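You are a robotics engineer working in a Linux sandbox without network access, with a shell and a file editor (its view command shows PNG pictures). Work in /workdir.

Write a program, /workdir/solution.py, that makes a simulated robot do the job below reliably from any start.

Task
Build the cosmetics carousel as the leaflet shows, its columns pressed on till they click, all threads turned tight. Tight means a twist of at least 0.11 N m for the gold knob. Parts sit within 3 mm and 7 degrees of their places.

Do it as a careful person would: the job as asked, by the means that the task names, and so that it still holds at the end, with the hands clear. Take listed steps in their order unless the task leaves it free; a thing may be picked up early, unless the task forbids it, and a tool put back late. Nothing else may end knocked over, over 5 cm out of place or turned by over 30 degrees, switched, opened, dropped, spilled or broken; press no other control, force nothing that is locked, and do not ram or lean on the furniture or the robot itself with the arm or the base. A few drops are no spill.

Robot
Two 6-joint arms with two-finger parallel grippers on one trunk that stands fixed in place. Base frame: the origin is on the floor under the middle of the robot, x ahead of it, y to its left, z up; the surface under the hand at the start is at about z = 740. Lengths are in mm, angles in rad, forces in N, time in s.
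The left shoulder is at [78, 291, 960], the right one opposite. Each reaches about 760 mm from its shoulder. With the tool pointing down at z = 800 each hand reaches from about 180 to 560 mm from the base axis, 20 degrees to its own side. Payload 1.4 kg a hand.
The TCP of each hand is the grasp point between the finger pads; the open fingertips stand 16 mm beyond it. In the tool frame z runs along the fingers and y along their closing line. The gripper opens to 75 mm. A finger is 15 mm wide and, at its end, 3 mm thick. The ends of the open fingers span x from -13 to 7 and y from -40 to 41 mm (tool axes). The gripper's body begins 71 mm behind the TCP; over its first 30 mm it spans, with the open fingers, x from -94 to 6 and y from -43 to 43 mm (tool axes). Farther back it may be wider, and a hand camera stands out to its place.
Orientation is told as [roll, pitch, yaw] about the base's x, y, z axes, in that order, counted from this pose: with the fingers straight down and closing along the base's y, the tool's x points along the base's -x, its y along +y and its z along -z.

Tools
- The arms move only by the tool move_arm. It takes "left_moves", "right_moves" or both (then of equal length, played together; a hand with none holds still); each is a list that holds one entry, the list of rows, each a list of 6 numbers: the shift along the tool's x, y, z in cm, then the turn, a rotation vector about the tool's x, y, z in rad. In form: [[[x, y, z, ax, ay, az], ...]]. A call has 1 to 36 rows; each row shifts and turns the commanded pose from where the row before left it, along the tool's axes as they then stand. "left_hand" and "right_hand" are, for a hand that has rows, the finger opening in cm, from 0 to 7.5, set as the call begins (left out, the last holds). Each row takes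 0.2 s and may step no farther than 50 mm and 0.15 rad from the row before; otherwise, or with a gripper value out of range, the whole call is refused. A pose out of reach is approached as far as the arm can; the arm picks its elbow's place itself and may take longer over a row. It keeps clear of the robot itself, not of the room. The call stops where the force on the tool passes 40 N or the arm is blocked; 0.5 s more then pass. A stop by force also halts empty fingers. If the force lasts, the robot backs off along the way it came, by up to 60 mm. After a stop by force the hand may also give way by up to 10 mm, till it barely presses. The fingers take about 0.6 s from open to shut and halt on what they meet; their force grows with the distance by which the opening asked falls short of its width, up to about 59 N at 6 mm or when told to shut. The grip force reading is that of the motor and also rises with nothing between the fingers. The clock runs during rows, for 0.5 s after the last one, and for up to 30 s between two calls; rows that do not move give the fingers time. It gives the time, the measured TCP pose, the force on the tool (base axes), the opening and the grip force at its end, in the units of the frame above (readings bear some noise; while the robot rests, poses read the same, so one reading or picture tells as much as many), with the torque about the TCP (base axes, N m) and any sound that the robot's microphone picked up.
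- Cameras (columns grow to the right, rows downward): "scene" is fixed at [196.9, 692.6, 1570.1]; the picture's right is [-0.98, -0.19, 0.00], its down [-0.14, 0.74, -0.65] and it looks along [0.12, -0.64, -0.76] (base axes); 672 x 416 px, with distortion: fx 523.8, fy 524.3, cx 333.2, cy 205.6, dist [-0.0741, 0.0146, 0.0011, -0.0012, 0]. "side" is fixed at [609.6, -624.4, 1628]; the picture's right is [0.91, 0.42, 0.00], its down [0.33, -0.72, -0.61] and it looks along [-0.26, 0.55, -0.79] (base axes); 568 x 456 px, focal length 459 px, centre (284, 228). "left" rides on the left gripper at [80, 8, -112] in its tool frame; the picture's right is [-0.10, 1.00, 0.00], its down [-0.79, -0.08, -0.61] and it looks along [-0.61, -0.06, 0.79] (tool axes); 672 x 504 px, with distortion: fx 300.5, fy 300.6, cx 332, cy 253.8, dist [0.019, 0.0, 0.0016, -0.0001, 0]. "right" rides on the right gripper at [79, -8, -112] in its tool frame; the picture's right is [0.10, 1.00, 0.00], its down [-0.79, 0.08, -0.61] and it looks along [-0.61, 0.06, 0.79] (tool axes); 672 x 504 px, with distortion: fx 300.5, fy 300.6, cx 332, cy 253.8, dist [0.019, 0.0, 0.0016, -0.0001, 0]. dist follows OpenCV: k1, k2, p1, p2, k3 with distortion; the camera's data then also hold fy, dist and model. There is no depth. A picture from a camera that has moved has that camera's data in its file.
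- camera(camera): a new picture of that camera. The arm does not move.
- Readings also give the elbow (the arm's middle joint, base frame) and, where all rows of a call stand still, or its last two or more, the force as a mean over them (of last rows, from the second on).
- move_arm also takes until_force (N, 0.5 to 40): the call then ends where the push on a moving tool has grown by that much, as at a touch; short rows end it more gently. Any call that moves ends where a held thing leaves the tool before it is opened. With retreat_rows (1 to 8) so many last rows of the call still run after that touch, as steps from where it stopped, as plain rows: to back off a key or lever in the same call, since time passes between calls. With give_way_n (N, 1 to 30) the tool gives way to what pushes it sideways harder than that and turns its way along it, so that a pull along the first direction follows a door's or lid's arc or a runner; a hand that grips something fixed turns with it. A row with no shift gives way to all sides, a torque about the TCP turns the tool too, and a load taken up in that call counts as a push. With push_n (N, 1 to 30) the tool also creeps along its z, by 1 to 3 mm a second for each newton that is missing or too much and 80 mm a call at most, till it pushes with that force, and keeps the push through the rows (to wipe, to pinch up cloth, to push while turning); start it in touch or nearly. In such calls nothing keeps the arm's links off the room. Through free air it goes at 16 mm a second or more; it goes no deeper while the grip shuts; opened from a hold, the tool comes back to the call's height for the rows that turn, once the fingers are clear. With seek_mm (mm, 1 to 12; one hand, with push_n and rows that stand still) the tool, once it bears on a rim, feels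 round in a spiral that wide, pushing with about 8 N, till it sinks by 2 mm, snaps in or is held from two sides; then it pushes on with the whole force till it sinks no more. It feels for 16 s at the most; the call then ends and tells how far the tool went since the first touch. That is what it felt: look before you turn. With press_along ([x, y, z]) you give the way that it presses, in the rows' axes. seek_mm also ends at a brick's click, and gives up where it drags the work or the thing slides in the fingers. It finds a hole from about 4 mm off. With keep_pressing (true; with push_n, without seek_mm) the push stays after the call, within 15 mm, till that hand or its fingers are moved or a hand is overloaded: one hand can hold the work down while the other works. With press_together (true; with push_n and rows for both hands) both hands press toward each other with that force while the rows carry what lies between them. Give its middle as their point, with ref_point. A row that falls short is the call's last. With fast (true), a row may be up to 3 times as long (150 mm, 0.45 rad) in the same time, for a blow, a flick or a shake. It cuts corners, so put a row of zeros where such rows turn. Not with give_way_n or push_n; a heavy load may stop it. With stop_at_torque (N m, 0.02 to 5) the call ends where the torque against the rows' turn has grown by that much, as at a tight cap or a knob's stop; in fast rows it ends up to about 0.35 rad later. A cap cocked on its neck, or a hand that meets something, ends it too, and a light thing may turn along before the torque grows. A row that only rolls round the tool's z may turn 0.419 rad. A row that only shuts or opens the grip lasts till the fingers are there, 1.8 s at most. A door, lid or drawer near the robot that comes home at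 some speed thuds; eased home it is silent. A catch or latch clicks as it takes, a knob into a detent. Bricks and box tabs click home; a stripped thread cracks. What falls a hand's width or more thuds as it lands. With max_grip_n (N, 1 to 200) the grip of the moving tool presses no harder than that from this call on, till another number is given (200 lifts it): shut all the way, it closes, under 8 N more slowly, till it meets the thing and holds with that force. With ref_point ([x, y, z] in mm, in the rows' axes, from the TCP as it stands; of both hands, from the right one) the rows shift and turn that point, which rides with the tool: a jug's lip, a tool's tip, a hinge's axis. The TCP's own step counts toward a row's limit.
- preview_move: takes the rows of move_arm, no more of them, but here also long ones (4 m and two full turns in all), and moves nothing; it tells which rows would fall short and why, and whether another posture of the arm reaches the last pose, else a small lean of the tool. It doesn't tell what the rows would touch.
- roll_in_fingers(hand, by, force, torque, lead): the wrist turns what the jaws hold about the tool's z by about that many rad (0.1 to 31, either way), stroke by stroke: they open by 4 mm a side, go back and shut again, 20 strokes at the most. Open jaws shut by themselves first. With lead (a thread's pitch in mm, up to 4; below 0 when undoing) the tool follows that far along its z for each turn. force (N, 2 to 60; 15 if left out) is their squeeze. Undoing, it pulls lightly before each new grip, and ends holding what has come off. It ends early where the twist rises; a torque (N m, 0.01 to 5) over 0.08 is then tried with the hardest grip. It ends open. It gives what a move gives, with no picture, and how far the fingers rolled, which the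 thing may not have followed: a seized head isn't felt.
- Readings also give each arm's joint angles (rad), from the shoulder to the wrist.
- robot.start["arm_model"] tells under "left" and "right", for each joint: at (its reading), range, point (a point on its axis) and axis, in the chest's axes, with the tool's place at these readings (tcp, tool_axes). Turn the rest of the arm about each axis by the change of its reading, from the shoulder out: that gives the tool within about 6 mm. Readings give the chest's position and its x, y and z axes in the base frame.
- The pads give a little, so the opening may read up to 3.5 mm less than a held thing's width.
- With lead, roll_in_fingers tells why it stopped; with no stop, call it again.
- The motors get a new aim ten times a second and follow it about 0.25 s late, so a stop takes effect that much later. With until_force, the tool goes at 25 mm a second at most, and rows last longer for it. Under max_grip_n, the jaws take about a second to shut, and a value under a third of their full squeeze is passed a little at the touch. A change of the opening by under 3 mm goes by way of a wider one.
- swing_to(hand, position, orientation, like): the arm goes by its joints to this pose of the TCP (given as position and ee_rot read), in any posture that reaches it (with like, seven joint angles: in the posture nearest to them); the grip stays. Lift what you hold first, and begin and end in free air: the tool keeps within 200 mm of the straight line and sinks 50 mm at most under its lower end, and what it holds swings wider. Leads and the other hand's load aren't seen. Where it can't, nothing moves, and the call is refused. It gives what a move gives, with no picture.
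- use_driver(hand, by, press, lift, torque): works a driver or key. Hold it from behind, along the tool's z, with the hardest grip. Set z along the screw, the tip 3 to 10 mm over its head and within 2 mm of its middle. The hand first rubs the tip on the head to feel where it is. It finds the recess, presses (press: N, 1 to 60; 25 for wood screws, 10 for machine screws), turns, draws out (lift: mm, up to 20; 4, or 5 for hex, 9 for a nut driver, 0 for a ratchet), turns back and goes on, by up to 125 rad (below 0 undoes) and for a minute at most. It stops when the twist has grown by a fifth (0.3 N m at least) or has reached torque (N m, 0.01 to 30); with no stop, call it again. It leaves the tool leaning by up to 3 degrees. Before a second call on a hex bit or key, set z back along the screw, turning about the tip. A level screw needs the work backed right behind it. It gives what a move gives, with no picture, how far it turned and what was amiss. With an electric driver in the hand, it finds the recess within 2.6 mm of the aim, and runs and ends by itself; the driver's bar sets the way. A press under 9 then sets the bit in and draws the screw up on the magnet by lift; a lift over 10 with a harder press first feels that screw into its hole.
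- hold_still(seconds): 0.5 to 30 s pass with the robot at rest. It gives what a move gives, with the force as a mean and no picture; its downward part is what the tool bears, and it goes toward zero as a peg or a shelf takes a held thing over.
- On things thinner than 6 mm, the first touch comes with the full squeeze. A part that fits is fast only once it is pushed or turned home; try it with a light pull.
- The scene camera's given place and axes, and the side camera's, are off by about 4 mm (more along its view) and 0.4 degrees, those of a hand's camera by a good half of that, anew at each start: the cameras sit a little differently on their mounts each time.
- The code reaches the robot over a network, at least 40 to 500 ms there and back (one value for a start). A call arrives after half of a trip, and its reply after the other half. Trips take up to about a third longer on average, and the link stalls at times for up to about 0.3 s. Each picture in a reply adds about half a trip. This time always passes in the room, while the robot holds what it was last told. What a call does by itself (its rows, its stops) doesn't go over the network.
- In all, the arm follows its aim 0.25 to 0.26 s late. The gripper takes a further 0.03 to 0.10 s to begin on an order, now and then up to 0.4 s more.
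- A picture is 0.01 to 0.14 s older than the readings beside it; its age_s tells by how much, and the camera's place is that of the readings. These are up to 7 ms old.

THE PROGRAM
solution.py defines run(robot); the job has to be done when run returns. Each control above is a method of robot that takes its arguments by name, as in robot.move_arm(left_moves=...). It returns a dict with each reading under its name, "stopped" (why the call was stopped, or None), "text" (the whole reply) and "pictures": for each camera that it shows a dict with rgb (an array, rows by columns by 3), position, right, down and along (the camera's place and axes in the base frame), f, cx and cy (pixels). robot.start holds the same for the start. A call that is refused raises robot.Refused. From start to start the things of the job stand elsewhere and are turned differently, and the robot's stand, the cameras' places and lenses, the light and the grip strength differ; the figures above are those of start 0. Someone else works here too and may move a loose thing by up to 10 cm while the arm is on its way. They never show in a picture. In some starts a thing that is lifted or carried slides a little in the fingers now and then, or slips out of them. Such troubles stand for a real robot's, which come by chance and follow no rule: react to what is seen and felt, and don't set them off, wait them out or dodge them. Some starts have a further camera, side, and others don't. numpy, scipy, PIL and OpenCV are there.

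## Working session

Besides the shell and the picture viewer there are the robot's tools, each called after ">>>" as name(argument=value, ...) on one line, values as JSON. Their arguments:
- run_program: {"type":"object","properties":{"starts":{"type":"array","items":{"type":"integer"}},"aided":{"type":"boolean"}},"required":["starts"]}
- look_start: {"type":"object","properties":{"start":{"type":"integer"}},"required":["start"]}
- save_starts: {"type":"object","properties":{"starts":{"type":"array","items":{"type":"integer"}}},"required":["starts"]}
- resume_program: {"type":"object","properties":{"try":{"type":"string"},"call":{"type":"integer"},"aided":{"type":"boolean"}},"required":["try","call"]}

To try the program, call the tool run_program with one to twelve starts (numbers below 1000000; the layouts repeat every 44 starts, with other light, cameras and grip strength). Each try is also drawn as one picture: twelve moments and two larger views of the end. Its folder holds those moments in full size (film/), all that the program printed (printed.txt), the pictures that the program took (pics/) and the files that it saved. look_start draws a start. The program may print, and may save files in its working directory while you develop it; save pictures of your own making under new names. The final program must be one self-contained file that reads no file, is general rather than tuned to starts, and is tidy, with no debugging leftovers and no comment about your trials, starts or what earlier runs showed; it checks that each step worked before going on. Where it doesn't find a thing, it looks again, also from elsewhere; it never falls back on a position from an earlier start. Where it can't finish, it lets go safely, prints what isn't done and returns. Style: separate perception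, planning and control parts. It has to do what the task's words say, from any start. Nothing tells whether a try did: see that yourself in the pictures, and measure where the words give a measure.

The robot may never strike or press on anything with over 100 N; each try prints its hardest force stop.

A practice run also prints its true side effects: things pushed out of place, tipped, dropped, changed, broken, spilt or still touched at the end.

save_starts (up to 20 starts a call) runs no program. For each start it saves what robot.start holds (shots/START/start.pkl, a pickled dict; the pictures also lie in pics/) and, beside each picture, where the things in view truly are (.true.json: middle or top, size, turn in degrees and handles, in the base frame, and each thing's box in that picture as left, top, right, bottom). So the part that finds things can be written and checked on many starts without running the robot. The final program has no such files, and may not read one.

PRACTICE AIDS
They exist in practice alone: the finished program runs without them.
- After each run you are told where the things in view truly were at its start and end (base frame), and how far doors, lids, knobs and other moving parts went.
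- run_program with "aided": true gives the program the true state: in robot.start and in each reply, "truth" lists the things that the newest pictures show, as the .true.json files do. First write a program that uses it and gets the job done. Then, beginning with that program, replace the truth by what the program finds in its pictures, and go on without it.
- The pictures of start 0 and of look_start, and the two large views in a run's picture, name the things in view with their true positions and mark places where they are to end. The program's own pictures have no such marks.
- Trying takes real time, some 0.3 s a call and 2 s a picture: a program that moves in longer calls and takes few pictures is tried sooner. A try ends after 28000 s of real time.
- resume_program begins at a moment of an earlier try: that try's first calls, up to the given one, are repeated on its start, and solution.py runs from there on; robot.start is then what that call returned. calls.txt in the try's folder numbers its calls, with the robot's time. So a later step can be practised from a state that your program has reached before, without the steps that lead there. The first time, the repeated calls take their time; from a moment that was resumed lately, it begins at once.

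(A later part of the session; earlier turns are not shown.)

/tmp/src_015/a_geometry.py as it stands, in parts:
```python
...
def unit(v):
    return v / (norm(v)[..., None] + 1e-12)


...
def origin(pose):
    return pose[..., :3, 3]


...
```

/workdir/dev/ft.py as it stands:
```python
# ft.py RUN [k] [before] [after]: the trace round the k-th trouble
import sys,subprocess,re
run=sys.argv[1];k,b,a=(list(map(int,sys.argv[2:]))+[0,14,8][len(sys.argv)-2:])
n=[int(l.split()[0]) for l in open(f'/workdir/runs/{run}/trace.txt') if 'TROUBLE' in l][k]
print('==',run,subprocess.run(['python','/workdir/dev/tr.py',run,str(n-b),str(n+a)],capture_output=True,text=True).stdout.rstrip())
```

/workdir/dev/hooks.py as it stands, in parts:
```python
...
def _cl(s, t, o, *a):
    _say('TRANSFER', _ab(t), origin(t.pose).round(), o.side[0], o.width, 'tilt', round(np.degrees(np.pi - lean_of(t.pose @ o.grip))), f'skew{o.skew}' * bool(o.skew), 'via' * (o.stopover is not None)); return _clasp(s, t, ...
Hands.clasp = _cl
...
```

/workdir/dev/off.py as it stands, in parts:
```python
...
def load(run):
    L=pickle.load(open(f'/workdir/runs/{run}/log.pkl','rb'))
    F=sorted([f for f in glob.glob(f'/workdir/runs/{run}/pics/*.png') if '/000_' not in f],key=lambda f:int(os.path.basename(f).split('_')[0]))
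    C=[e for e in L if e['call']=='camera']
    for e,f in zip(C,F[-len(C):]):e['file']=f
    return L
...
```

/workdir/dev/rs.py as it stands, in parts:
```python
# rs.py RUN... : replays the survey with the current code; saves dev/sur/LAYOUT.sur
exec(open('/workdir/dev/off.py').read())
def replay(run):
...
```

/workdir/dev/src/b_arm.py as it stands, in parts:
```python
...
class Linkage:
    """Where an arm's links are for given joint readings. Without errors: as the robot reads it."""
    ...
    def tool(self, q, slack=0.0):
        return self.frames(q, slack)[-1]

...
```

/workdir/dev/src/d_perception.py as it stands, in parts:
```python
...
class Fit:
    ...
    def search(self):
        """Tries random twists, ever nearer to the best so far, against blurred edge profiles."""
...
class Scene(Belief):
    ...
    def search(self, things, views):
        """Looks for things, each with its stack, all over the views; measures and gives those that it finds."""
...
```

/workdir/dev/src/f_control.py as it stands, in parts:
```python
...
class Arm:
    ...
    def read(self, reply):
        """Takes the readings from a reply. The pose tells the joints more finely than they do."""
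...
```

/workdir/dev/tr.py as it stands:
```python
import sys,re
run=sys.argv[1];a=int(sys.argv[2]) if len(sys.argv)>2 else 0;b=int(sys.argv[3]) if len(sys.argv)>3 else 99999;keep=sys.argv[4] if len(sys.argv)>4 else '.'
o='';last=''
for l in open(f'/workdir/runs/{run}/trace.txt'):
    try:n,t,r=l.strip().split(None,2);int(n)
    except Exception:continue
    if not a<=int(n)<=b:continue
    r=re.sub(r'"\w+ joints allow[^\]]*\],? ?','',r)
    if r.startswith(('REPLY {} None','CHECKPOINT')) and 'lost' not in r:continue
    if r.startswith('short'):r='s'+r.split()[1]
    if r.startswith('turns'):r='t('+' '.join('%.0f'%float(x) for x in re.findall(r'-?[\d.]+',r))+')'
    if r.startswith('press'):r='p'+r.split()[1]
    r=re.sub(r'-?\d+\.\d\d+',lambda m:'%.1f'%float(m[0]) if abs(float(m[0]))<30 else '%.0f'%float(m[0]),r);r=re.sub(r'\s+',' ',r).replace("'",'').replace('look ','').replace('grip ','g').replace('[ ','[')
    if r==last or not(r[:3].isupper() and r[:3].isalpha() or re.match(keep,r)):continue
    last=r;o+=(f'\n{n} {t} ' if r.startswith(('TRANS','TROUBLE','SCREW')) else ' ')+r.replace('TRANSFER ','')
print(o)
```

>>> run_program(starts=[4411,4412,4413,4416,4417,4418,4419,4420,4422,4437,4438,4439])

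```text
start 4411: the program ran to its end; ended at 888 s after 441 calls; force stops 0; side effects: none; picture: runs/016_start4411/film.png
truly, at the start (base frame, mm): carousel foot middle [467.0, -139.0, 766.0], turned -89.0 degrees; glide ring middle [429.0, -259.0, 752.0], turned 102.0 degrees; large round tray middle [552.0, 177.0, 764.0], turned -150.0 degrees; medium round tray middle [582.0, -418.0, 764.0], turned 115.0 degrees; small round tray middle [309.0, 177.0, 764.0], turned 91.0 degrees; brush plate middle [339.0, -460.0, 763.0], turned 80.0 degrees; tall divider middle [334.0, 25.0, 781.0], turned 1.0 degrees; tall divider middle [334.0, -9.0, 781.0], turned 1.0 degrees; tall divider middle [335.0, -43.0, 781.0], turned 1.0 degrees; tall divider middle [336.0, -77.0, 781.0], turned 1.0 degrees; low divider middle [338.0, -185.0, 769.0], turned 1.0 degrees; low divider middle [338.0, -219.0, 769.0], turned 1.0 degrees; low divider middle [339.0, -253.0, 769.0], turned 1.0 degrees; low divider middle [339.0, -287.0, 769.0], turned 1.0 degrees; long bamboo column middle [606.0, -143.0, 787.0], turned -86.0 degrees; short bamboo column middle [423.0, 20.0, 772.0], turned 127.0 degrees
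truly, at the end (base frame, mm): carousel foot middle [467.0, -139.0, 766.0], turned -89.0 degrees; large round tray middle [468.0, -139.0, 788.0], turned 114.0 degrees; medium round tray middle [468.0, -138.0, 875.0], turned 114.0 degrees; small round tray middle [468.0, -138.0, 931.0], turned 23.0 degrees; brush plate middle [467.0, -139.0, 986.0], turned 112.0 degrees; tall divider middle [448.0, -94.0, 805.0], turned 114.0 degrees; tall divider middle [515.0, -118.0, 805.0], turned 24.0 degrees; tall divider middle [488.0, -183.0, 805.0], turned -66.0 degrees; tall divider middle [423.0, -159.0, 805.0], turned 24.0 degrees; low divider middle [431.0, -155.0, 879.0], turned 24.0 degrees; low divider middle [504.0, -122.0, 879.0], turned 24.0 degrees; low divider middle [452.0, -103.0, 879.0], turned -66.0 degrees; low divider middle [484.0, -174.0, 879.0], turned -66.0 degrees; long bamboo column middle [468.0, -139.0, 832.0], turned -66.0 degrees; short bamboo column middle [468.0, -138.0, 959.0], turned 112.0 degrees; short bamboo column middle [468.0, -138.0, 903.0], turned -67.0 degrees
Trying again: no hand can bring the gold knob to its place.
Trying again: no hand can bring the gold knob to its place.
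Trying again: no hand can bring the gold knob to its place.
Trying again: no hand can bring the gold knob to its place.
Trying again: no hand can bring the gold knob to its place.
Trying again: no hand can bring the gold knob to its place.
Trying again: no hand can bring the gold knob to its place.
Not done: the gold knob is not in its place.
real 2301 cpu 107 sim 888

start 4412: the program ran to its end; ended at 1298 s after 617 calls; force stops 0; side effects: org knob is still touched; org tall is still touched; picture: runs/016_start4412/film.png
truly, at the start (base frame, mm): carousel foot middle [465.0, -180.0, 766.0], turned -90.0 degrees; glide ring middle [507.0, -306.0, 752.0], turned 179.0 degrees; large round tray middle [560.0, 118.0, 764.0], turned 92.0 degrees; medium round tray middle [560.0, -488.0, 764.0], turned -106.0 degrees; small round tray middle [328.0, 138.0, 764.0], turned 136.0 degrees; brush plate middle [320.0, -454.0, 763.0], turned 139.0 degrees; tall divider middle [335.0, -14.0, 781.0], turned 0.0 degrees; tall divider middle [335.0, -48.0, 781.0], turned 0.0 degrees; tall divider middle [335.0, -82.0, 781.0], turned 0.0 degrees; tall divider middle [335.0, -116.0, 781.0], turned 0.0 degrees; low divider middle [335.0, -224.0, 769.0], turned 0.0 degrees; low divider middle [335.0, -258.0, 769.0], turned 0.0 degrees; low divider middle [335.0, -292.0, 769.0], turned 0.0 degrees; low divider middle [335.0, -326.0, 769.0], turned 0.0 degrees; long bamboo column middle [447.0, -332.0, 787.0], turned -70.0 degrees; short bamboo column middle [624.0, -307.0, 772.0], turned -17.0 degrees
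truly, at the end (base frame, mm): carousel foot middle [465.0, -180.0, 766.0], turned -90.0 degrees; glide ring middle [465.0, -180.0, 768.0], turned -166.0 degrees; large round tray middle [466.0, -180.0, 788.0], turned 74.0 degrees; medium round tray middle [466.0, -180.0, 875.0], turned -109.0 degrees; small round tray middle [466.0, -180.0, 931.0], turned 68.0 degrees; brush plate middle [466.0, -180.0, 986.0], turned 154.0 degrees; tall divider middle [514.0, -194.0, 805.0], turned -16.0 degrees; tall divider middle [479.0, -134.0, 805.0], turned 75.0 degrees; tall divider middle [452.0, -229.0, 805.0], turned 75.0 degrees; tall divider middle [419.0, -167.0, 805.0], turned -15.0 degrees; low divider middle [429.0, -168.0, 879.0], turned -19.0 degrees; low divider middle [453.0, -217.0, 879.0], turned 71.0 degrees; low divider middle [502.0, -193.0, 879.0], turned -19.0 degrees; low divider middle [479.0, -143.0, 879.0], turned 71.0 degrees; long bamboo column middle [466.0, -180.0, 832.0], turned -106.0 degrees; short bamboo column middle [466.0, -180.0, 903.0], turned -19.0 degrees
Trying again: the short column is not where it was.
CAPPED
real 3905 cpu 96 sim 1298

start 4413: the program ran to its end; ended at 1265 s after 578 calls; force stops 0; side effects: org knob is still touched; org tall is still touched; org mid is still touched; picture: runs/016_start4413/film.png
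truly, at the start (base frame, mm): carousel foot middle [465.0, -130.0, 766.0], turned -90.0 degrees; glide ring middle [533.0, -263.0, 752.0], turned 144.0 degrees; large round tray middle [556.0, 159.0, 764.0], turned 93.0 degrees; medium round tray middle [535.0, -422.0, 764.0], turned -80.0 degrees; small round tray middle [367.0, 180.0, 764.0], turned 23.0 degrees; brush plate middle [329.0, -412.0, 763.0], turned 123.0 degrees; tall divider middle [335.0, 36.0, 781.0], turned 0.0 degrees; tall divider middle [335.0, 2.0, 781.0], turned 0.0 degrees; tall divider middle [335.0, -32.0, 781.0], turned 0.0 degrees; tall divider middle [335.0, -66.0, 781.0], turned 0.0 degrees; low divider middle [335.0, -174.0, 769.0], turned 0.0 degrees; low divider middle [335.0, -208.0, 769.0], turned 0.0 degrees; low divider middle [335.0, -242.0, 769.0], turned 0.0 degrees; low divider middle [335.0, -276.0, 769.0], turned 0.0 degrees; long bamboo column middle [509.0, -4.0, 787.0], turned -117.0 degrees; short bamboo column middle [425.0, -23.0, 772.0], turned 137.0 degrees
truly, at the end (base frame, mm): carousel foot middle [466.0, -130.0, 766.0], turned -90.0 degrees; glide ring middle [466.0, -131.0, 768.0], turned 156.0 degrees; large round tray middle [466.0, -131.0, 788.0], turned 76.0 degrees; medium round tray middle [466.0, -131.0, 875.0], turned -107.0 degrees; small round tray middle [465.0, -131.0, 931.0], turned -20.0 degrees; brush plate middle [465.0, -131.0, 986.0], turned 156.0 degrees; tall divider middle [515.0, -143.0, 805.0], turned -14.0 degrees; tall divider middle [478.0, -82.0, 805.0], turned 76.0 degrees; tall divider middle [454.0, -179.0, 805.0], turned 76.0 degrees; tall divider middle [418.0, -119.0, 805.0], turned -14.0 degrees; low divider middle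 [428.0, -119.0, 879.0], turned -17.0 degrees; low divider middle [453.0, -169.0, 879.0], turned 73.0 degrees; low divider middle [503.0, -142.0, 879.0], turned -17.0 degrees; low divider middle [478.0, -93.0, 879.0], turned 72.0 degrees; long bamboo column middle [466.0, -131.0, 832.0], turned 166.0 degrees; short bamboo column middle [466.0, -131.0, 903.0], turned 163.0 degrees
Trying again: the fingers did not close on the short column.
CAPPED
real 3906 cpu 93 sim 1265

start 4416: the program ran to its end; ended at 1133 s after 537 calls; force stops 0; side effects: none; picture: runs/016_start4416/film.png
truly, at the start (base frame, mm): carousel foot middle [423.0, -119.0, 766.0], turned 6.0 degrees; glide ring middle [344.0, -340.0, 752.0], turned -166.0 degrees; large round tray middle [499.0, 134.0, 764.0], turned -88.0 degrees; medium round tray middle [531.0, -428.0, 764.0], turned -153.0 degrees; small round tray middle [299.0, 181.0, 764.0], turned 73.0 degrees; brush plate middle [354.0, -463.0, 763.0], turned 17.0 degrees; tall divider middle [278.0, 37.0, 781.0], turned 2.0 degrees; tall divider middle [279.0, 3.0, 781.0], turned 2.0 degrees; tall divider middle [280.0, -31.0, 781.0], turned 2.0 degrees; tall divider middle [281.0, -65.0, 781.0], turned 2.0 degrees; low divider middle [285.0, -173.0, 769.0], turned 2.0 degrees; low divider middle [286.0, -207.0, 769.0], turned 2.0 degrees; low divider middle [287.0, -241.0, 769.0], turned 2.0 degrees; low divider middle [288.0, -275.0, 769.0], turned 2.0 degrees; long bamboo column middle [452.0, -302.0, 787.0], turned -115.0 degrees; short bamboo column middle [619.0, -179.0, 753.0], turned -57.0 degrees
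truly, at the end (base frame, mm): carousel foot middle [423.0, -119.0, 766.0], turned 6.0 degrees; glide ring middle [424.0, -118.0, 768.0], turned -127.0 degrees; large round tray middle [423.0, -118.0, 788.0], turned -99.0 degrees; medium round tray middle [531.0, -428.0, 764.0], turned -153.0 degrees; small round tray middle [299.0, 182.0, 764.0], turned 73.0 degrees; brush plate middle [354.0, -463.0, 763.0], turned 17.0 degrees; tall divider middle [431.0, -70.0, 805.0], turned 80.0 degrees; tall divider middle [472.0, -126.0, 805.0], turned -10.0 degrees; tall divider middle [430.0, -169.0, 788.0], turned -161.0 degrees; tall divider middle [374.0, -110.0, 805.0], turned -10.0 degrees; low divider middle [285.0, -173.0, 769.0], turned 2.0 degrees; low divider middle [286.0, -207.0, 769.0], turned 2.0 degrees; low divider middle [287.0, -241.0, 769.0], turned 2.0 degrees; low divider middle [288.0, -275.0, 769.0], turned 2.0 degrees; long bamboo column middle [452.0, -302.0, 787.0], turned -115.0 degrees; short bamboo column middle [619.0, -179.0, 753.0], turned -36.0 degrees
Trying again: the place of the tall divider is out of reach.
Trying again: the tall divider does not sit in its place.
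Trying again: the tall divider is nowhere to be seen.
Trying again: the tall divider is not where it was.
Trying again: the tall divider is nowhere to be seen.
Trying again: the tall divider is nowhere to be seen.
Trying again: the tall divider is nowhere to be seen.
Trying again: the tall divider is nowhere to be seen.
Trying again: the tall divider is nowhere to be seen.
Trying again: the tall divider is nowhere to be seen.
Not done: the tall divider is not in its place.
real 2145 cpu 113 sim 1133

start 4417: the program ran to its end; ended at 1376 s after 599 calls; force stops 0; side effects: org knob is still touched; org tall is still touched; org dish is still touched; picture: runs/016_start4417/film.png
truly, at the start (base frame, mm): carousel foot middle [565.0, -30.0, 766.0], turned -90.0 degrees; glide ring middle [530.0, -185.0, 752.0], turned -90.0 degrees; large round tray middle [655.0, 268.0, 764.0], turned -7.0 degrees; medium round tray middle [672.0, -332.0, 764.0], turned -144.0 degrees; small round tray middle [448.0, 289.0, 764.0], turned 134.0 degrees; brush plate middle [432.0, -303.0, 763.0], turned -168.0 degrees; tall divider middle [435.0, 136.0, 781.0], turned 0.0 degrees; tall divider middle [435.0, 102.0, 781.0], turned 0.0 degrees; tall divider middle [435.0, 68.0, 781.0], turned 0.0 degrees; tall divider middle [435.0, 34.0, 781.0], turned 0.0 degrees; low divider middle [435.0, -74.0, 769.0], turned 0.0 degrees; low divider middle [435.0, -108.0, 769.0], turned 0.0 degrees; low divider middle [435.0, -142.0, 769.0], turned 0.0 degrees; low divider middle [435.0, -176.0, 769.0], turned 0.0 degrees; long bamboo column middle [611.0, 130.0, 787.0], turned 3.0 degrees; short bamboo column middle [539.0, 124.0, 772.0], turned 106.0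 degrees
truly, at the end (base frame, mm): carousel foot middle [565.0, -30.0, 766.0], turned -90.0 degrees; glide ring middle [565.0, -30.0, 768.0], turned -72.0 degrees; large round tray middle [566.0, -30.0, 788.0], turned -77.0 degrees; medium round tray middle [566.0, -30.0, 875.0], turned -170.0 degrees; small round tray middle [565.0, -30.0, 931.0], turned 8.0 degrees; brush plate middle [565.0, -30.0, 986.0], turned -175.0 degrees; tall divider middle [577.0, -80.0, 805.0], turned -77.0 degrees; tall divider middle [615.0, -19.0, 805.0], turned 13.0 degrees; tall divider middle [554.0, 19.0, 805.0], turned -77.0 degrees; tall divider middle [518.0, -41.0, 805.0], turned 13.0 degrees; low divider middle [526.0, -37.0, 879.0], turned 10.0 degrees; low divider middle [604.0, -23.0, 879.0], turned 10.0 degrees; low divider middle [559.0, 8.0, 879.0], turned -80.0 degrees; low divider middle [572.0, -68.0, 879.0], turned -80.0 degrees; long bamboo column middle [566.0, -30.0, 832.0], turned 13.0 degrees; short bamboo column middle [565.0, -30.0, 959.0], turned 98.0 degrees
Trying again: the large tray is not where it was.
CAPPED
real 3901 cpu 84 sim 1376

start 4418: the program ran to its end; ended at 1327 s after 615 calls; force stops 0; side effects: org tall is still touched; org dish is still touched; picture: runs/016_start4418/film.png
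truly, at the start (base frame, mm): carousel foot middle [415.0, -30.0, 766.0], turned -90.0 degrees; glide ring middle [400.0, -237.0, 752.0], turned -172.0 degrees; large round tray middle [485.0, 215.0, 764.0], turned -90.0 degrees; medium round tray middle [528.0, -248.0, 764.0], turned 100.0 degrees; small round tray middle [271.0, 300.0, 764.0], turned 51.0 degrees; brush plate middle [356.0, -358.0, 763.0], turned 76.0 degrees; tall divider middle [285.0, 136.0, 781.0], turned 0.0 degrees; tall divider middle [285.0, 102.0, 781.0], turned 0.0 degrees; tall divider middle [285.0, 68.0, 781.0], turned 0.0 degrees; tall divider middle [285.0, 34.0, 781.0], turned 0.0 degrees; low divider middle [285.0, -74.0, 769.0], turned 0.0 degrees; low divider middle [285.0, -108.0, 769.0], turned 0.0 degrees; low divider middle [285.0, -142.0, 769.0], turned 0.0 degrees; low divider middle [285.0, -176.0, 769.0], turned 0.0 degrees; long bamboo column middle [613.0, 23.0, 779.0], turned 60.0 degrees; short bamboo column middle [519.0, 2.0, 772.0], turned -172.0 degrees
truly, at the end (base frame, mm): carousel foot middle [415.0, -30.0, 766.0], turned -90.0 degrees; large round tray middle [415.0, -31.0, 788.0], turned -178.0 degrees; medium round tray middle [415.0, -31.0, 875.0], turned 89.0 degrees; small round tray middle [415.0, -31.0, 931.0], turned -92.0 degrees; brush plate middle [415.0, -31.0, 986.0], turned 85.0 degrees; tall divider middle [465.0, -29.0, 805.0], turned 2.0 degrees; tall divider middle [417.0, -82.0, 805.0], turned 92.0 degrees; tall divider middle [413.0, 20.0, 805.0], turned -87.0 degrees; tall divider middle [365.0, -33.0, 805.0], turned 2.0 degrees; low divider middle [375.0, -30.0, 879.0], turned -1.0 degrees; low divider middle [415.0, -69.0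, 879.0], turned 89.0 degrees; low divider middle [416.0, 8.0, 879.0], turned -91.0 degrees; low divider middle [454.0, -31.0, 879.0], turned -1.0 degrees; long bamboo column middle [415.0, -31.0, 832.0], turned 2.0 degrees; short bamboo column middle [415.0, -31.0, 959.0], turned 88.0 degrees; short bamboo column middle [415.0, -31.0, 903.0], turned -89.0 degrees
Trying again: the fingers did not close on the short column.
CAPPED
real 3907 cpu 82 sim 1327

start 4419: the program ran to its end; ended at 1308 s after 564 calls; force stops 0; side effects: org tall is still touched; org dish is still touched; picture: runs/016_start4419/film.png
truly, at the start (base frame, mm): carousel foot middle [410.0, -59.0, 766.0], turned 92.0 degrees; glide ring middle [536.0, -81.0, 752.0], turned -54.0 degrees; large round tray middle [456.0, 250.0, 764.0], turned 165.0 degrees; medium round tray middle [477.0, -303.0, 764.0], turned 23.0 degrees; small round tray middle [254.0, 288.0, 764.0], turned -2.0 degrees; brush plate middle [258.0, -271.0, 763.0], turned 169.0 degrees; tall divider middle [243.0, 143.0, 781.0], turned 2.0 degrees; tall divider middle [244.0, 109.0, 781.0], turned 2.0 degrees; tall divider middle [245.0, 75.0, 781.0], turned 2.0 degrees; tall divider middle [246.0, 41.0, 781.0], turned 2.0 degrees; low divider middle [250.0, -67.0, 769.0], turned 2.0 degrees; low divider middle [251.0, -101.0, 769.0], turned 2.0 degrees; low divider middle [252.0, -135.0, 769.0], turned 2.0 degrees; low divider middle [253.0, -169.0, 769.0], turned 2.0 degrees; long bamboo column middle [315.0, -96.0, 787.0], turned 3.0 degrees; short bamboo column middle [248.0, -9.0, 772.0], turned 40.0 degrees
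truly, at the end (base frame, mm): carousel foot middle [411.0, -59.0, 766.0], turned 92.0 degrees; glide ring middle [411.0, -59.0, 768.0], turned -46.0 degrees; large round tray middle [411.0, -60.0, 788.0], turned 97.0 degrees; medium round tray middle [411.0, -60.0, 875.0], turned 6.0 degrees; small round tray middle [411.0, -61.0, 931.0], turned -85.0 degrees; brush plate middle [411.0, -61.0, 986.0], turned 92.0 degrees; tall divider middle [462.0, -53.0, 805.0], turned 7.0 degrees; tall divider middle [404.0, -9.0, 805.0], turned -83.0 degrees; tall divider middle [417.0, -109.0, 805.0], turned 97.0 degrees; tall divider middle [362.0, -66.0, 805.0], turned 7.0 degrees; low divider middle [372.0, -64.0, 879.0], turned 6.0 degrees; low divider middle [415.0, -100.0, 879.0], turned 96.0 degrees; low divider middle [407.0, -22.0, 879.0], turned 96.0 degrees; low divider middle [450.0, -56.0, 879.0], turned 6.0 degrees; long bamboo column middle [411.0, -60.0, 832.0], turned 6.0 degrees; short bamboo column middle [411.0, -61.0, 959.0], turned -85.0 degrees
CAPPED
real 3901 cpu 87 sim 1308

start 4420: the program ran to its end; ended at 1149 s after 534 calls; force stops 0; side effects: org tall is still touched; picture: runs/016_start4420/film.png
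truly, at the start (base frame, mm): carousel foot middle [458.0, -200.0, 766.0], turned -90.0 degrees; glide ring middle [640.0, -305.0, 752.0], turned -5.0 degrees; large round tray middle [528.0, 82.0, 764.0], turned 7.0 degrees; medium round tray middle [527.0, -490.0, 764.0], turned -72.0 degrees; small round tray middle [349.0, 205.0, 761.0], turned -159.0 degrees; brush plate middle [301.0, -451.0, 763.0], turned 58.0 degrees; tall divider middle [327.0, -35.0, 781.0], turned 0.0 degrees; tall divider middle [327.0, -69.0, 781.0], turned 0.0 degrees; tall divider middle [327.0, -103.0, 781.0], turned 0.0 degrees; tall divider middle [327.0, -137.0, 781.0], turned 0.0 degrees; low divider middle [328.0, -245.0, 769.0], turned 0.0 degrees; low divider middle [328.0, -279.0, 769.0], turned 0.0 degrees; low divider middle [329.0, -313.0, 769.0], turned 0.0 degrees; low divider middle [329.0, -347.0, 769.0], turned 0.0 degrees; long bamboo column middle [391.0, 22.0, 787.0], turned 134.0 degrees; short bamboo column middle [534.0, -75.0, 772.0], turned 64.0 degrees
truly, at the end (base frame, mm): carousel foot middle [458.0, -200.0, 766.0], turned -90.0 degrees; glide ring middle [458.0, -201.0, 768.0], turned 10.0 degrees; large round tray middle [459.0, -201.0, 788.0], turned 3.0 degrees; medium round tray middle [459.0, -201.0, 875.0], turned -90.0 degrees; small round tray middle [459.0, -201.0, 931.0], turned 87.0 degrees; brush plate middle [459.0, -201.0, 986.0], turned 84.0 degrees; tall divider middle [461.0, -250.0, 805.0], turned 93.0 degrees; tall divider middle [456.0, -150.0, 805.0], turned 93.0 degrees; tall divider middle [510.0, -198.0, 805.0], turned 3.0 degrees; tall divider middle [409.0, -203.0, 805.0], turned 3.0 degrees; low divider middle [419.0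, -200.0, 879.0], turned 0.0 degrees; low divider middle [498.0, -201.0, 879.0], turned 0.0 degrees; low divider middle [459.0, -162.0, 879.0], turned 90.0 degrees; long bamboo column middle [459.0, -201.0, 832.0], turned 93.0 degrees; short bamboo column middle [459.0, -201.0, 903.0], turned 90.0 degrees; short bamboo column middle [459.0, -201.0, 959.0], turned -3.0 degrees
CAPPED
real 3908 cpu 86 sim 1149

start 4422: the program ran to its end; ended at 298 s after 105 calls; force stops 0; side effects: none; picture: runs/016_start4422/film.png
truly, at the start (base frame, mm): carousel foot middle [575.0, -153.0, 766.0], turned -90.0 degrees; glide ring middle [540.0, -308.0, 752.0], turned -90.0 degrees; large round tray middle [644.0, 92.0, 764.0], turned -90.0 degrees; medium round tray middle [665.0, -408.0, 764.0], turned -90.0 degrees; small round tray middle [453.0, 190.0, 764.0], turned 146.0 degrees; brush plate middle [448.0, -466.0, 763.0], turned -41.0 degrees; tall divider middle [445.0, 12.0, 781.0], turned 0.0 degrees; tall divider middle [445.0, -22.0, 781.0], turned 0.0 degrees; tall divider middle [445.0, -56.0, 781.0], turned 0.0 degrees; tall divider middle [445.0, -90.0, 781.0], turned 0.0 degrees; low divider middle [445.0, -198.0, 769.0], turned 0.0 degrees; low divider middle [445.0, -232.0, 769.0], turned 0.0 degrees; low divider middle [445.0, -266.0, 769.0], turned 0.0 degrees; low divider middle [445.0, -300.0, 769.0], turned 0.0 degrees; long bamboo column middle [487.0, 75.0, 787.0], turned 111.0 degrees; short bamboo column middle [695.0, -299.0, 772.0], turned 74.0 degrees
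truly, at the end (base frame, mm): carousel foot middle [575.0, -153.0, 766.0], turned -90.0 degrees; glide ring middle [575.0, -153.0, 768.0], turned -81.0 degrees; large round tray middle [644.0, 92.0, 764.0], turned -90.0 degrees; medium round tray middle [665.0, -408.0, 764.0], turned -90.0 degrees; small round tray middle [453.0, 190.0, 764.0], turned 146.0 degrees; brush plate middle [448.0, -466.0, 763.0], turned -41.0 degrees; tall divider middle [445.0, 12.0, 781.0], turned 0.0 degrees; tall divider middle [445.0, -22.0, 781.0], turned 0.0 degrees; tall divider middle [445.0, -56.0, 781.0], turned 0.0 degrees; tall divider middle [445.0, -90.0, 781.0], turned 0.0 degrees; low divider middle [445.0, -198.0, 769.0], turned 0.0 degrees; low divider middle [445.0, -232.0, 769.0], turned 0.0 degrees; low divider middle [445.0, -266.0, 769.0], turned 0.0 degrees; low divider middle [445.0, -300.0, 769.0], turned 0.0 degrees; long bamboo column middle [487.0, 75.0, 787.0], turned 111.0 degrees; short bamboo column middle [695.0, -299.0, 772.0], turned 74.0 degrees
Trying again: no hand can bring the large tray to its place.
Trying again: no hand can bring the large tray to its place.
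Trying again: no hand can bring the large tray to its place.
Trying again: no hand can bring the large tray to its place.
Trying again: no hand can bring the large tray to its place.
Trying again: no hand can bring the large tray to its place.
Trying again: no hand can bring the large tray to its place.
Not done: the large tray is not in its place.
real 587 cpu 91 sim 298

start 4437: the program ran to its end; ended at 1392 s after 671 calls; force stops 0; side effects: org tall is still touched; picture: runs/016_start4437/film.png
truly, at the start (base frame, mm): carousel foot middle [471.0, -27.0, 766.0], turned -90.0 degrees; glide ring middle [487.0, -156.0, 752.0], turned 19.0 degrees; large round tray middle [556.0, 261.0, 764.0], turned -10.0 degrees; medium round tray middle [560.0, -283.0, 764.0], turned -90.0 degrees; small round tray middle [354.0, 305.0, 764.0], turned 52.0 degrees; brush plate middle [391.0, -285.0, 763.0], turned -33.0 degrees; tall divider middle [342.0, 139.0, 781.0], turned 0.0 degrees; tall divider middle [342.0, 105.0, 781.0], turned 0.0 degrees; tall divider middle [342.0, 71.0, 781.0], turned 0.0 degrees; tall divider middle [341.0, 37.0, 781.0], turned 0.0 degrees; low divider middle [341.0, -71.0, 769.0], turned 0.0 degrees; low divider middle [341.0, -105.0, 769.0], turned 0.0 degrees; low divider middle [341.0, -139.0, 769.0], turned 0.0 degrees; low divider middle [340.0, -173.0, 769.0], turned 0.0 degrees; long bamboo column middle [421.0, 109.0, 787.0], turned 180.0 degrees; short bamboo column middle [674.0, -140.0, 756.0], turned 90.0 degrees
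truly, at the end (base frame, mm): carousel foot middle [471.0, -27.0, 766.0], turned -90.0 degrees; glide ring middle [472.0, -27.0, 768.0], turned 29.0 degrees; large round tray middle [471.0, -27.0, 788.0], turned -16.0 degrees; medium round tray middle [471.0, -27.0, 875.0], turned -108.0 degrees; small round tray middle [471.0, -27.0, 931.0], turned 69.0 degrees; brush plate middle [471.0, -27.0, 986.0], turned -24.0 degrees; tall divider middle [521.0, -41.0, 805.0], turned -16.0 degrees; tall divider middle [485.0, 21.0, 805.0], turned 74.0 degrees; tall divider middle [457.0, -76.0, 805.0], turned 74.0 degrees; tall divider middle [422.0, -12.0, 805.0], turned -16.0 degrees; low divider middle [434.0, -14.0, 879.0], turned -19.0 degrees; low divider middle [508.0, -39.0, 879.0], turned -18.0 degrees; low divider middle [459.0, -65.0, 879.0], turned 72.0 degrees; low divider middle [484.0, 11.0, 879.0], turned 72.0 degrees; long bamboo column middle [471.0, -27.0, 832.0], turned 165.0 degrees; short bamboo column middle [471.0, -27.0, 903.0], turned 72.0 degrees
Trying again: the medium tray does not go in.
Trying again: the right arm stopped: stopped in row 36 (right hand): the held thing left the tool; the commanded pose is now the measured one.
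CAPPED
real 3902 cpu 84 sim 1392

start 4438: the program ran to its end; ended at 1548 s after 817 calls; force stops 1, the hardest at 40 N; side effects: org post is still touched; picture: runs/016_start4438/film.png
truly, at the start (base frame, mm): carousel foot middle [583.0, -15.0, 766.0], turned -170.0 degrees; glide ring middle [480.0, -185.0, 752.0], turned -90.0 degrees; large round tray middle [598.0, 254.0, 764.0], turned -139.0 degrees; medium round tray middle [626.0, -293.0, 764.0], turned -122.0 degrees; small round tray middle [398.0, 228.0, 764.0], turned -87.0 degrees; brush plate middle [421.0, -338.0, 763.0], turned -6.0 degrees; tall divider middle [385.0, 136.0, 781.0], turned 0.0 degrees; tall divider middle [385.0, 102.0, 781.0], turned 0.0 degrees; tall divider middle [385.0, 68.0, 781.0], turned 0.0 degrees; tall divider middle [385.0, 34.0, 781.0], turned 0.0 degrees; low divider middle [385.0, -74.0, 769.0], turned 0.0 degrees; low divider middle [385.0, -108.0, 769.0], turned 0.0 degrees; low divider middle [385.0, -142.0, 769.0], turned 0.0 degrees; low divider middle [385.0, -176.0, 769.0], turned 0.0 degrees; long bamboo column middle [565.0, 97.0, 787.0], turned -157.0 degrees; short bamboo column middle [721.0, -153.0, 754.0], turned -173.0 degrees
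truly, at the end (base frame, mm): carousel foot middle [584.0, -14.0, 766.0], turned -170.0 degrees; large round tray middle [584.0, -15.0, 788.0], turned -139.0 degrees; medium round tray middle [585.0, -15.0, 875.0], turned -139.0 degrees; small round tray middle [585.0, -15.0, 931.0], turned -139.0 degrees; brush plate middle [421.0, -338.0, 763.0], turned -6.0 degrees; tall divider middle [622.0, 18.0, 805.0], turned -139.0 degrees; tall divider middle [547.0, -47.0, 805.0], turned 41.0 degrees; tall divider middle [617.0, -53.0, 805.0], turned -49.0 degrees; tall divider middle [551.0, 24.0, 805.0], turned -49.0 degrees; low divider middle [559.0, 14.0, 879.0], turned -49.0 degrees; low divider middle [616.0, 13.0, 885.0], turned 41.0 degrees; low divider middle [555.0, -41.0, 879.0], turned 41.0 degrees; long bamboo column middle [584.0, -15.0, 832.0], turned -139.0 degrees; short bamboo column middle [387.0, 207.0, 925.0], turned 44.0 degrees; short bamboo column middle [585.0, -15.0, 903.0], turned -139.0 degrees; gold knob middle [734.0, -31.0, 755.0], turned -9.0 degrees
Trying again: the large tray is not where it was.
Trying again: the low divider does not go in.
Trying again: the low divider does not go in.
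CAPPED
real 3900 cpu 104 sim 1548

start 4439: the program ran to its end; ended at 1166 s after 517 calls; force stops 0; side effects: none; picture: runs/016_start4439/film.png
truly, at the start (base frame, mm): carousel foot middle [517.0, -104.0, 766.0], turned -89.0 degrees; glide ring middle [580.0, -230.0, 752.0], turned -46.0 degrees; large round tray middle [602.0, 237.0, 764.0], turned 105.0 degrees; medium round tray middle [614.0, -356.0, 764.0], turned -89.0 degrees; small round tray middle [401.0, 232.0, 764.0], turned 1.0 degrees; brush plate middle [372.0, -409.0, 763.0], turned -42.0 degrees; tall divider middle [383.0, 59.0, 781.0], turned 1.0 degrees; tall divider middle [384.0, 25.0, 781.0], turned 1.0 degrees; tall divider middle [385.0, -9.0, 781.0], turned 1.0 degrees; tall divider middle [386.0, -43.0, 781.0], turned 1.0 degrees; low divider middle [389.0, -151.0, 769.0], turned 1.0 degrees; low divider middle [389.0, -185.0, 769.0], turned 1.0 degrees; low divider middle [390.0, -219.0, 769.0], turned 1.0 degrees; low divider middle [391.0, -253.0, 769.0], turned 1.0 degrees; long bamboo column middle [462.0, -266.0, 787.0], turned -103.0 degrees; short bamboo column middle [721.0, -154.0, 751.0], turned -148.0 degrees
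truly, at the end (base frame, mm): carousel foot middle [518.0, -104.0, 766.0], turned -89.0 degrees; glide ring middle [518.0, -103.0, 768.0], turned -13.0 degrees; large round tray middle [517.0, -104.0, 788.0], turned -29.0 degrees; medium round tray middle [517.0, -104.0, 875.0], turned -120.0 degrees; small round tray middle [482.0, 9.0, 790.0], turned 12.0 degrees; brush plate middle [372.0, -409.0, 763.0], turned -42.0 degrees; tall divider middle [542.0, -60.0, 805.0], turned 61.0 degrees; tall divider middle [493.0, -148.0, 805.0], turned -119.0 degrees; tall divider middle [562.0, -129.0, 805.0], turned -29.0 degrees; tall divider middle [474.0, -79.0, 805.0], turned -30.0 degrees; low divider middle [484.0, -84.0, 879.0], turned -30.0 degrees; low divider middle [552.0, -124.0, 879.0], turned -30.0 degrees; low divider middle [498.0, -137.0, 879.0], turned 60.0 degrees; low divider middle [537.0, -70.0, 879.0], turned 60.0 degrees; long bamboo column middle [517.0, -104.0, 832.0], turned -120.0 degrees; short bamboo column middle [721.0, -154.0, 751.0], turned -148.0 degrees
Trying again: no hand can bring the short column to its place.
Trying again: the small tray is not where it was.
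Trying again: the short column is not where it was.
Trying again: the small tray is not where it was.
Trying again: the small tray is not where it was.
Trying again: the small tray is not where it was.
Trying again: the small tray is not where it was.
Trying again: the small tray is not where it was.
Trying again: the small tray is not where it was.
Not done: the small tray is not in its place.
real 2810 cpu 114 sim 1166
```

```bash
cd /workdir; for r in 12 13 17 18 19 20 37; do echo "== $r $(grep -E 'CHECKPOINT gk' runs/016_start44$r/trace.txt | cut -d' ' -f2)" $(grep -E "TOR|KNOB|TROUBLE|REPLY" runs/016_start44$r/trace.txt | tail -24 | cut -d' ' -f3- | sed -E 's/TOR //; s/KNOB ([0-9.]+) +(!?) *\[.* (-?[0-9.]+) *\]/K\1\2:\3/' | paste -sd' ' | cut -c1-420); done
```

```text
== 12 1066s REPLY {'heard': 'snap'} None TROUBLE the short column is not where it was REPLY {'heard': 'snap'} None 4 K2.0:7.28 0 K4.0:6.87 7 K6.0:6.46 -1 K8.0:6.1 5 K10.0:5.6 3 K12.0:5.13 2 K14.0:4.73 1 K16.0:4.28 4 K18.0:3.92 3 K20.0:3.52 4
== 13 994s 7 K2.2:7.5 0 K4.4:7.1 2 K6.6:6.75 -1 K8.8:6.39 4 K11.0:5.96 0 K13.2:5.62 0 K15.4:5.19 4 K17.6:4.73 4 K19.8:4.32 6 K22.0:3.92 4 K24.2:3.5 4 K26.4:2.95
== 17 1176s TROUBLE the large tray is not where it was REPLY {'heard': 'snap'} None REPLY {'heard': 'snap'} None REPLY {'heard': 'snap'} None 2 K1.8:7.77 0 K3.6:7.36 4 K5.4:6.98 1 K7.2:6.74 1 K9.0:6.28 7 K10.8:5.6 0 K12.6:5.45 3 K14.4:4.84 -1
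== 18 1070s 3 K2.0:7.33 3 K4.0:6.98 -2 K6.0:6.52 -3 K8.0:6.07 4 K10.0:5.65 2 K12.0:5.14 1 K14.0:4.64 5 K16.0:4.24 3 K18.0:3.92 4 K20.0:3.43 3 K22.0:3. -2 K24.0:2.55
== 19 1060s REPLY {'heard': 'snap'} None REPLY {'heard': 'snap'} None REPLY {'heard': 'snap'} None 4 K2.4:7.29 5 K4.8:6.84 -1 K7.2:6.27 0 K9.6:5.75 1 K12.0:5.25 1 K14.4:4.75 2 K16.8:4.28 0 K19.2:3.77 -2 K21.6:3.28 1 K24.0:2.82
== 20 821s 5 K9.6:5.79 4 K12.0:5.34 1 K14.4:4.86 0 K16.8:4.34 -1 K19.2:3.89 3 K21.6:3.43 0 K24.0:2.97 5 K26.4:2.55 3 K28.8:2.13 3 K31.2:1.65 3 K33.6:1.15 3 K35.5:0.79
== 37 1227s REPLY {'heard': 'snap'} None TROUBLE the medium tray does not go in REPLY {} stopped in row 36 (right hand): the held thing left the tool; the commanded pose is now the measured one TROUBLE the right arm stopped: stopped in row 36 (right hand): the held thing left the tool; the commanded pose is now the measured one REPLY {'heard': 'snap'} None REPLY {'heard': 'snap'} None 3 K1.8:7.62 1 K3.6:7.27 2 K5.4:6.88
```

```bash
cd /workdir; python dev/ft.py 016_start4416 0 22 30 | cut -c1-900; python dev/ft.py 016_start4437 1 40 10 | cut -c1-700;  python dev/ft.py 016_start4417 0 8 18 | cut -c1-400; python dev/ft.py 016_start4412 0 8 18 | cut -c1-400
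```

```text
== 016_start4416  t(16 -1 1 1) s0.5 p4 g(17.4,) 16.9 r lt1:79/69 OK [-0.3 0.1 -0.5 -0.2 -0.7 0.2 ]
97 231s td6 [286. -30. 752.] r 4 tilt 0 r lt1:75/46 t(-1 -7 0 0) g(0, 200) 3.2 r lt1:72/47 td6*:89/44 r lt1:80/53 td6*:84/51 t(16 2 12 1) t(16 0 0 2) r lt1:76/53 td6*:88/51 t(16 1 -1 0) s14.9
113 265s TROUBLE the left arm finds no free way ACROSS True [0. 0. 0. 0. 0. 0.] r lt1:81/53 td6*:82/52 t(12 -8 -14 5) t(12 1 4 2) r lt1:78/53 td6*:64/51 t(11 2 -1 0) t(11 1 -1 1) s12.2 r lt1:80/55 td6*:68/51 t(12 -16 -7 4) t(12 -14 -5 1) r lt1:78/54 td6*:71/53 t(10 -14 -8 -0) t(10 -13 -10 -1) r lt1:80/54 td6*:68/53 t(10 -13 -9 -1)
== 016_start4437  t(8 5 -2 0) r mt2:81/56 ld10*:87/37 t(8 5 -0 -0) t(8 -0 2 -1) s0.4 p4 g(16.9,) 17.3 r mt2:83/65 OK [-0.0 0.1 -0.6 0.1 -0.1 0.1 ]
422 859s sc18 [670. 31. 750.] l 22 tilt 53 skew-0.3 via l mt2!:0/0 t(4 -9 1 1) g(0, 200) 21.1 l mt2!:0/0 sc18*:84/50 p2 g(35.1,) 34.9 l mt2!:86/10
440 904s sc17 [670. -139. 750.] r 22 tilt 43 via r mt2!:0/0 t(-0 -7 1 1) g(0, 200) 20.9 r mt2!:0/0 sc17*:82/45 REPLY {} stopped in row 36 (right hand): the held thing left the tool; the commanded pose is now the measured one
451 930s TROUBLE the right arm stopped: stopped in row 36 (right hand): the held thing left the tool; the commanded pose is now the measured one g(14.0,) 14.1 r mt2!:0/0
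455 935s sc17 [549. -317. 759.] r 22 tilt 38 skew-0.3 r mt2!:0/0 t(4 -13 -20 -6)
== 016_start4417  g(73.7,) 73.6 r f0:93/98 OK [-0.3 0.3 -0.1 0.1 -0.2 0.1 ]
51 146s lt1 [656. 266. 748.] l 14 tilt 45 l f0!:0/0 lt1!:31/99
54 151s TROUBLE the large tray is not where it was l f0!:0/0 lt1!:91/99 l f0:70/97 SEARCH lt1 (array([643., 242., 748.]), np.float64(0.0))
60 167s lt1 [643. 242. 748.] l 14 tilt 45 l f0!:0/0 t(4 -6 6 -3) g(0, 200) 13.3 l f0!:0/0 lt1*:72/93 l f0!:86/17 lt1*:75/94
== 016_start4412  s1.0 p8 g(26.8,) 26.8 r sc18!:0/0 OK [0.3 0.3 0.8 0.2 -0.3 -2.2 ]
438 874s sc17 [410. -490. 758.] r 22 tilt 15 skew0.7 r st14!:0/0 sc17!:20/100
441 882s TROUBLE the short column is not where it was r st14!:0/0 sc17!:19/100 r st14!:0/0 sc17!:15/100 SEARCH sc17 (array([465., -486., 759.]), np.float64(1.5))
447 893s sc17 [465. -486. 759.] r 22 tilt 14 skew-1 r st14!:0/0 t(-3 -3 -5 -2) g(0, 200) 20.7 r st14!:0/0 sc17*:58/66 r st14:74/100 sc17*:57/66 t(13 0 -7 5)
```

```bash
cd /workdir; python dev/tr.py 016_start4416 140 235 | cut -c1-1100; python dev/sh.py 016_start4416 104,336,190,200 110,336,190,200 117,336,190,200 127,336,190,200 160,336,190,200 200,336,190,200
```

```text
 r lt1:80/54 td6*:68/53 t(10 -13 -9 -1) t(10 -11 -10 -2) r lt1:78/54 td6*:70/53 t(9 -12 -10 -2) t(8 -10 -7 -4) r lt1:81/54 td6*:70/53 t(7 -10 -9 -4) r lt1:80/60 td6*:64/53 t(34 3 4 6) t(34 1 -0 0) s18.4 r lt1:79/57 td6*:67/53 t(13 4 4 4) t(14 2 0 1) r lt1:78/58 td6*:54/54 t(13 0 1 -1) s18.1
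172 357s TROUBLE the left arm finds no free way ACROSS True [0. 0. 0. 0. 0. 0.] r lt1:78/60 td6*:68/55 t(10 -8 -11 10) t(11 -1 -1 2) r lt1:79/61 td6*:66/57 t(10 -7 -12 1) t(9 1 -0 -0) r lt1:77/65 td6*:70/60 t(9 -7 -14 4) t(10 2 -1 2) r lt1:70/68 td6*:64/62 t(11 -13 -12 15) t(11 1 0 1) s13.5 r lt1:69/72 td6*:54/65 t(12 3 6 -13) t(11 4 -2 1) r lt1:70/71 td6*:53/68 t(12 -6 -23 -19) t(12 -1 -0 -1) r lt1:69/74 td6*:77/72 t(13 -16 -21 2) t(13 0 0 1) r lt1:72/74 td6*:67/74 t(15 -37 -8 54) SLIDE True r lt1:69/70 td6*:68/50 t(-7 85 133 12) SLIDE False r lt1:82/65 td6*!:55/67 t(29 2 4 -2) SLIDE True r lt1:80/64 td6*:63/62 t(61 80 157 91)
220 434s TROUBLE the place of the tall divider is out of reach r lt1:86/80 td6*:67/63 t(15 3 5 6) t(16 -2 -1 4) r lt1:87/81 td6*:53/62 t(16 -1 2 8) t(15 0 -1 -1) s-0.6
```

View /workdir/dev/m.png

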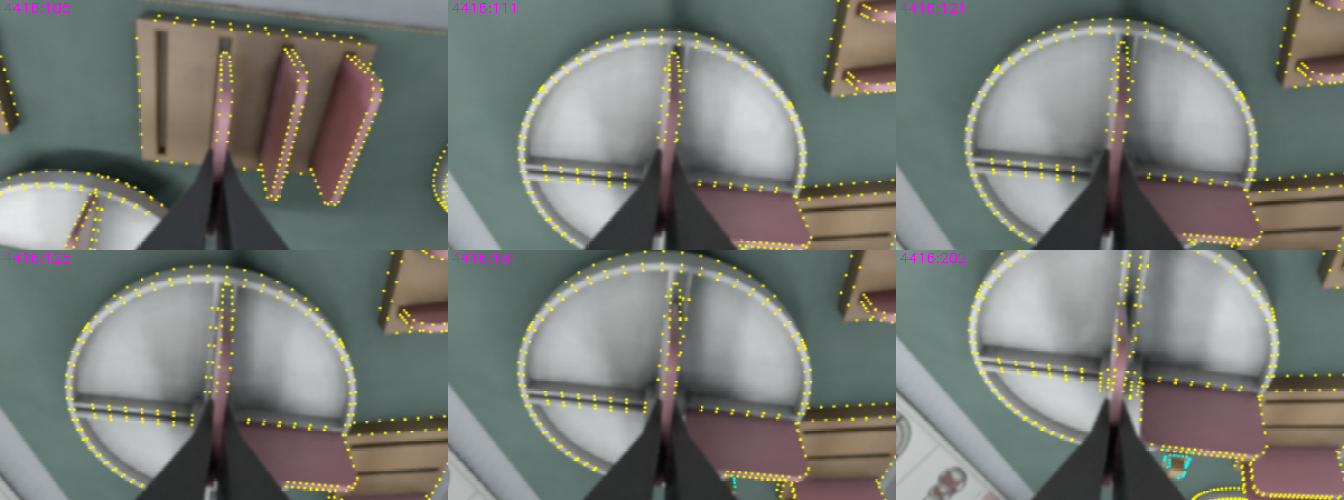

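```bash
cd /workdir; cat > dev/ins.py <<'E'
# ins.py GLOB : first insertions that failed, and counts
exec(open('/workdir/dev/off.py').read())
import re,collections
N=collections.Counter();F=collections.defaultdict(list)
for d in sorted(glob.glob('/workdir/runs/'+sys.argv[1])):
    L=pickle.load(open(d+'/log.pkl','rb'));cur=None
    for l in open(d+'/trace.txt'):
        w=l.split()
        if 'TRANSFER' in l:cur=[re.sub(r'\d','',w[3]),int(re.search(r'tilt (-?\d+)',l)[1]),[]]
        if len(w)>3 and w[2]=='short' and cur:
            s=float(w[3]);bad=s>{'td':6.2,'ld':6.2,'gr':14.5,'lt':6.5,'gk':2}.get(cur[0],8.5)
            if not cur[2]:
                st=[e for e in L if 'state' in e and e['n']<=int(w[0])][-1]['state'];p,h=[(t[0],t[1]) for t in st['things'] if t[1]][0];k=cur[0]
                if k[1]=='d':
                    lk=Linkage(h,*st['err'][h]);T=lk.tool(st['arms'][h]['q'])@p;out=unit((origin(T)-origin(st['things'][1][0]))*[1,1,0]);c=out@unit((origin(T)-origin(lk.base))*[1,1,0])
                    k+=' far' if c>.7 else ' near' if c<-.7 else ' side'
                N[k]+=1
                if bad:F[k].append((d.split('start')[1],w[0],cur[1],cur[2]))
            cur[2].append(round(s))
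for k in sorted(N):print(k,N[k],*F[k])
E
python dev/ins.py '01[56]_*'
```

```text
bp 16
gk 14 ('48', '453', 37, [3, 3, 0, 0])
gr 24
lc 21 ('50', '191', 45, [12, 12, 11, 11, 1, 1]) ('4417', '223', 45, [12, 12, 1, 1]) ('4438', '323', 45, [11, 11, 2, 2])
ld far 22
ld near 22 ('48', '240', 15, [11, 11, 0, 0]) ('52', '427', 15, [11, 11, 0, 0]) ('4411', '226', 15, [11, 11, 0, 0]) ('4438', '415', 28, [25, 25, 2, 2]) ('4438', '493', 38, [17, 17, 12, 12, 11, 11, 12, 12, 11, 11, 11, 11, 11, 11, 12, 12, 12, 12, 11, 11, 10, 10, 10, 10, 5, 5])
ld side 29 ('4412', '320', 15, [12, 12, 0, 0]) ('4413', '274', 15, [10, 10, 14, 14, 0, 0]) ('4437', '370', 15, [15, 15, 0, 0])
lt 23 ('47', '94', 15, [14, 14, 13, 13, 2, 2])
mt 19 ('4417', '259', 45, [11, 11, 1, 1]) ('4437', '215', 30, [12, 12, 11, 11, 11, 11, 11, 11, 11, 11, 10, 10, 14, 14, 3, 3]) ('4438', '370', 38, [12, 12, 7, 7])
sc 34 ('44', '329', 22, [11, 11, 1, 1]) ('46', '396', 37, [11, 11, 0, 0]) ('4411', '365', 22, [12, 12, 2, 2]) ('4412', '462', 14, [15, 15, 1, 1]) ('4417', '440', 45, [12, 12, 12, 12, 12, 12, 2, 2]) ('4418', '449', 30, [11, 11, 4, 4]) ('4419', '365', 30, [11, 11, 2, 2]) ('4437', '515', 29, [13, 13, 1, 1]) ('4438', '717', 52, [13, 13, 12, 12, 12, 12, 13, 13, 1, 1])
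st 18
td far 26 ('4438', '126', 45, [12, 12, 1, 1])
td near 22 ('54', '85', 6, [18, 18, 19, 19, 18, 18, 4, 4])
td side 42 ('45', '99', 8, [12, 12, 1, 1]) ('45', '130', 7, [8, 8, -1, -1]) ('46', '155', 0, [14, 14, 11, 11, 10, 10, 0, 0]) ('52', '189', 2, [18, 18, 14, 14, 15, 15, 13, 13, 15, 15, 14, 14, 3, 3]) ('4412', '149', 0, [16, 16, 11, 11, 1, 1]) ('4416', '112', 0, [15, 15, 12, 12, 18, 18, 18, 18, 14, 14, -1, -1]) ('4418', '170', 7, [11, 11, 11, 11, 1, 1]) ('4438', '192', 30, [11, 11, 1, 1])
```

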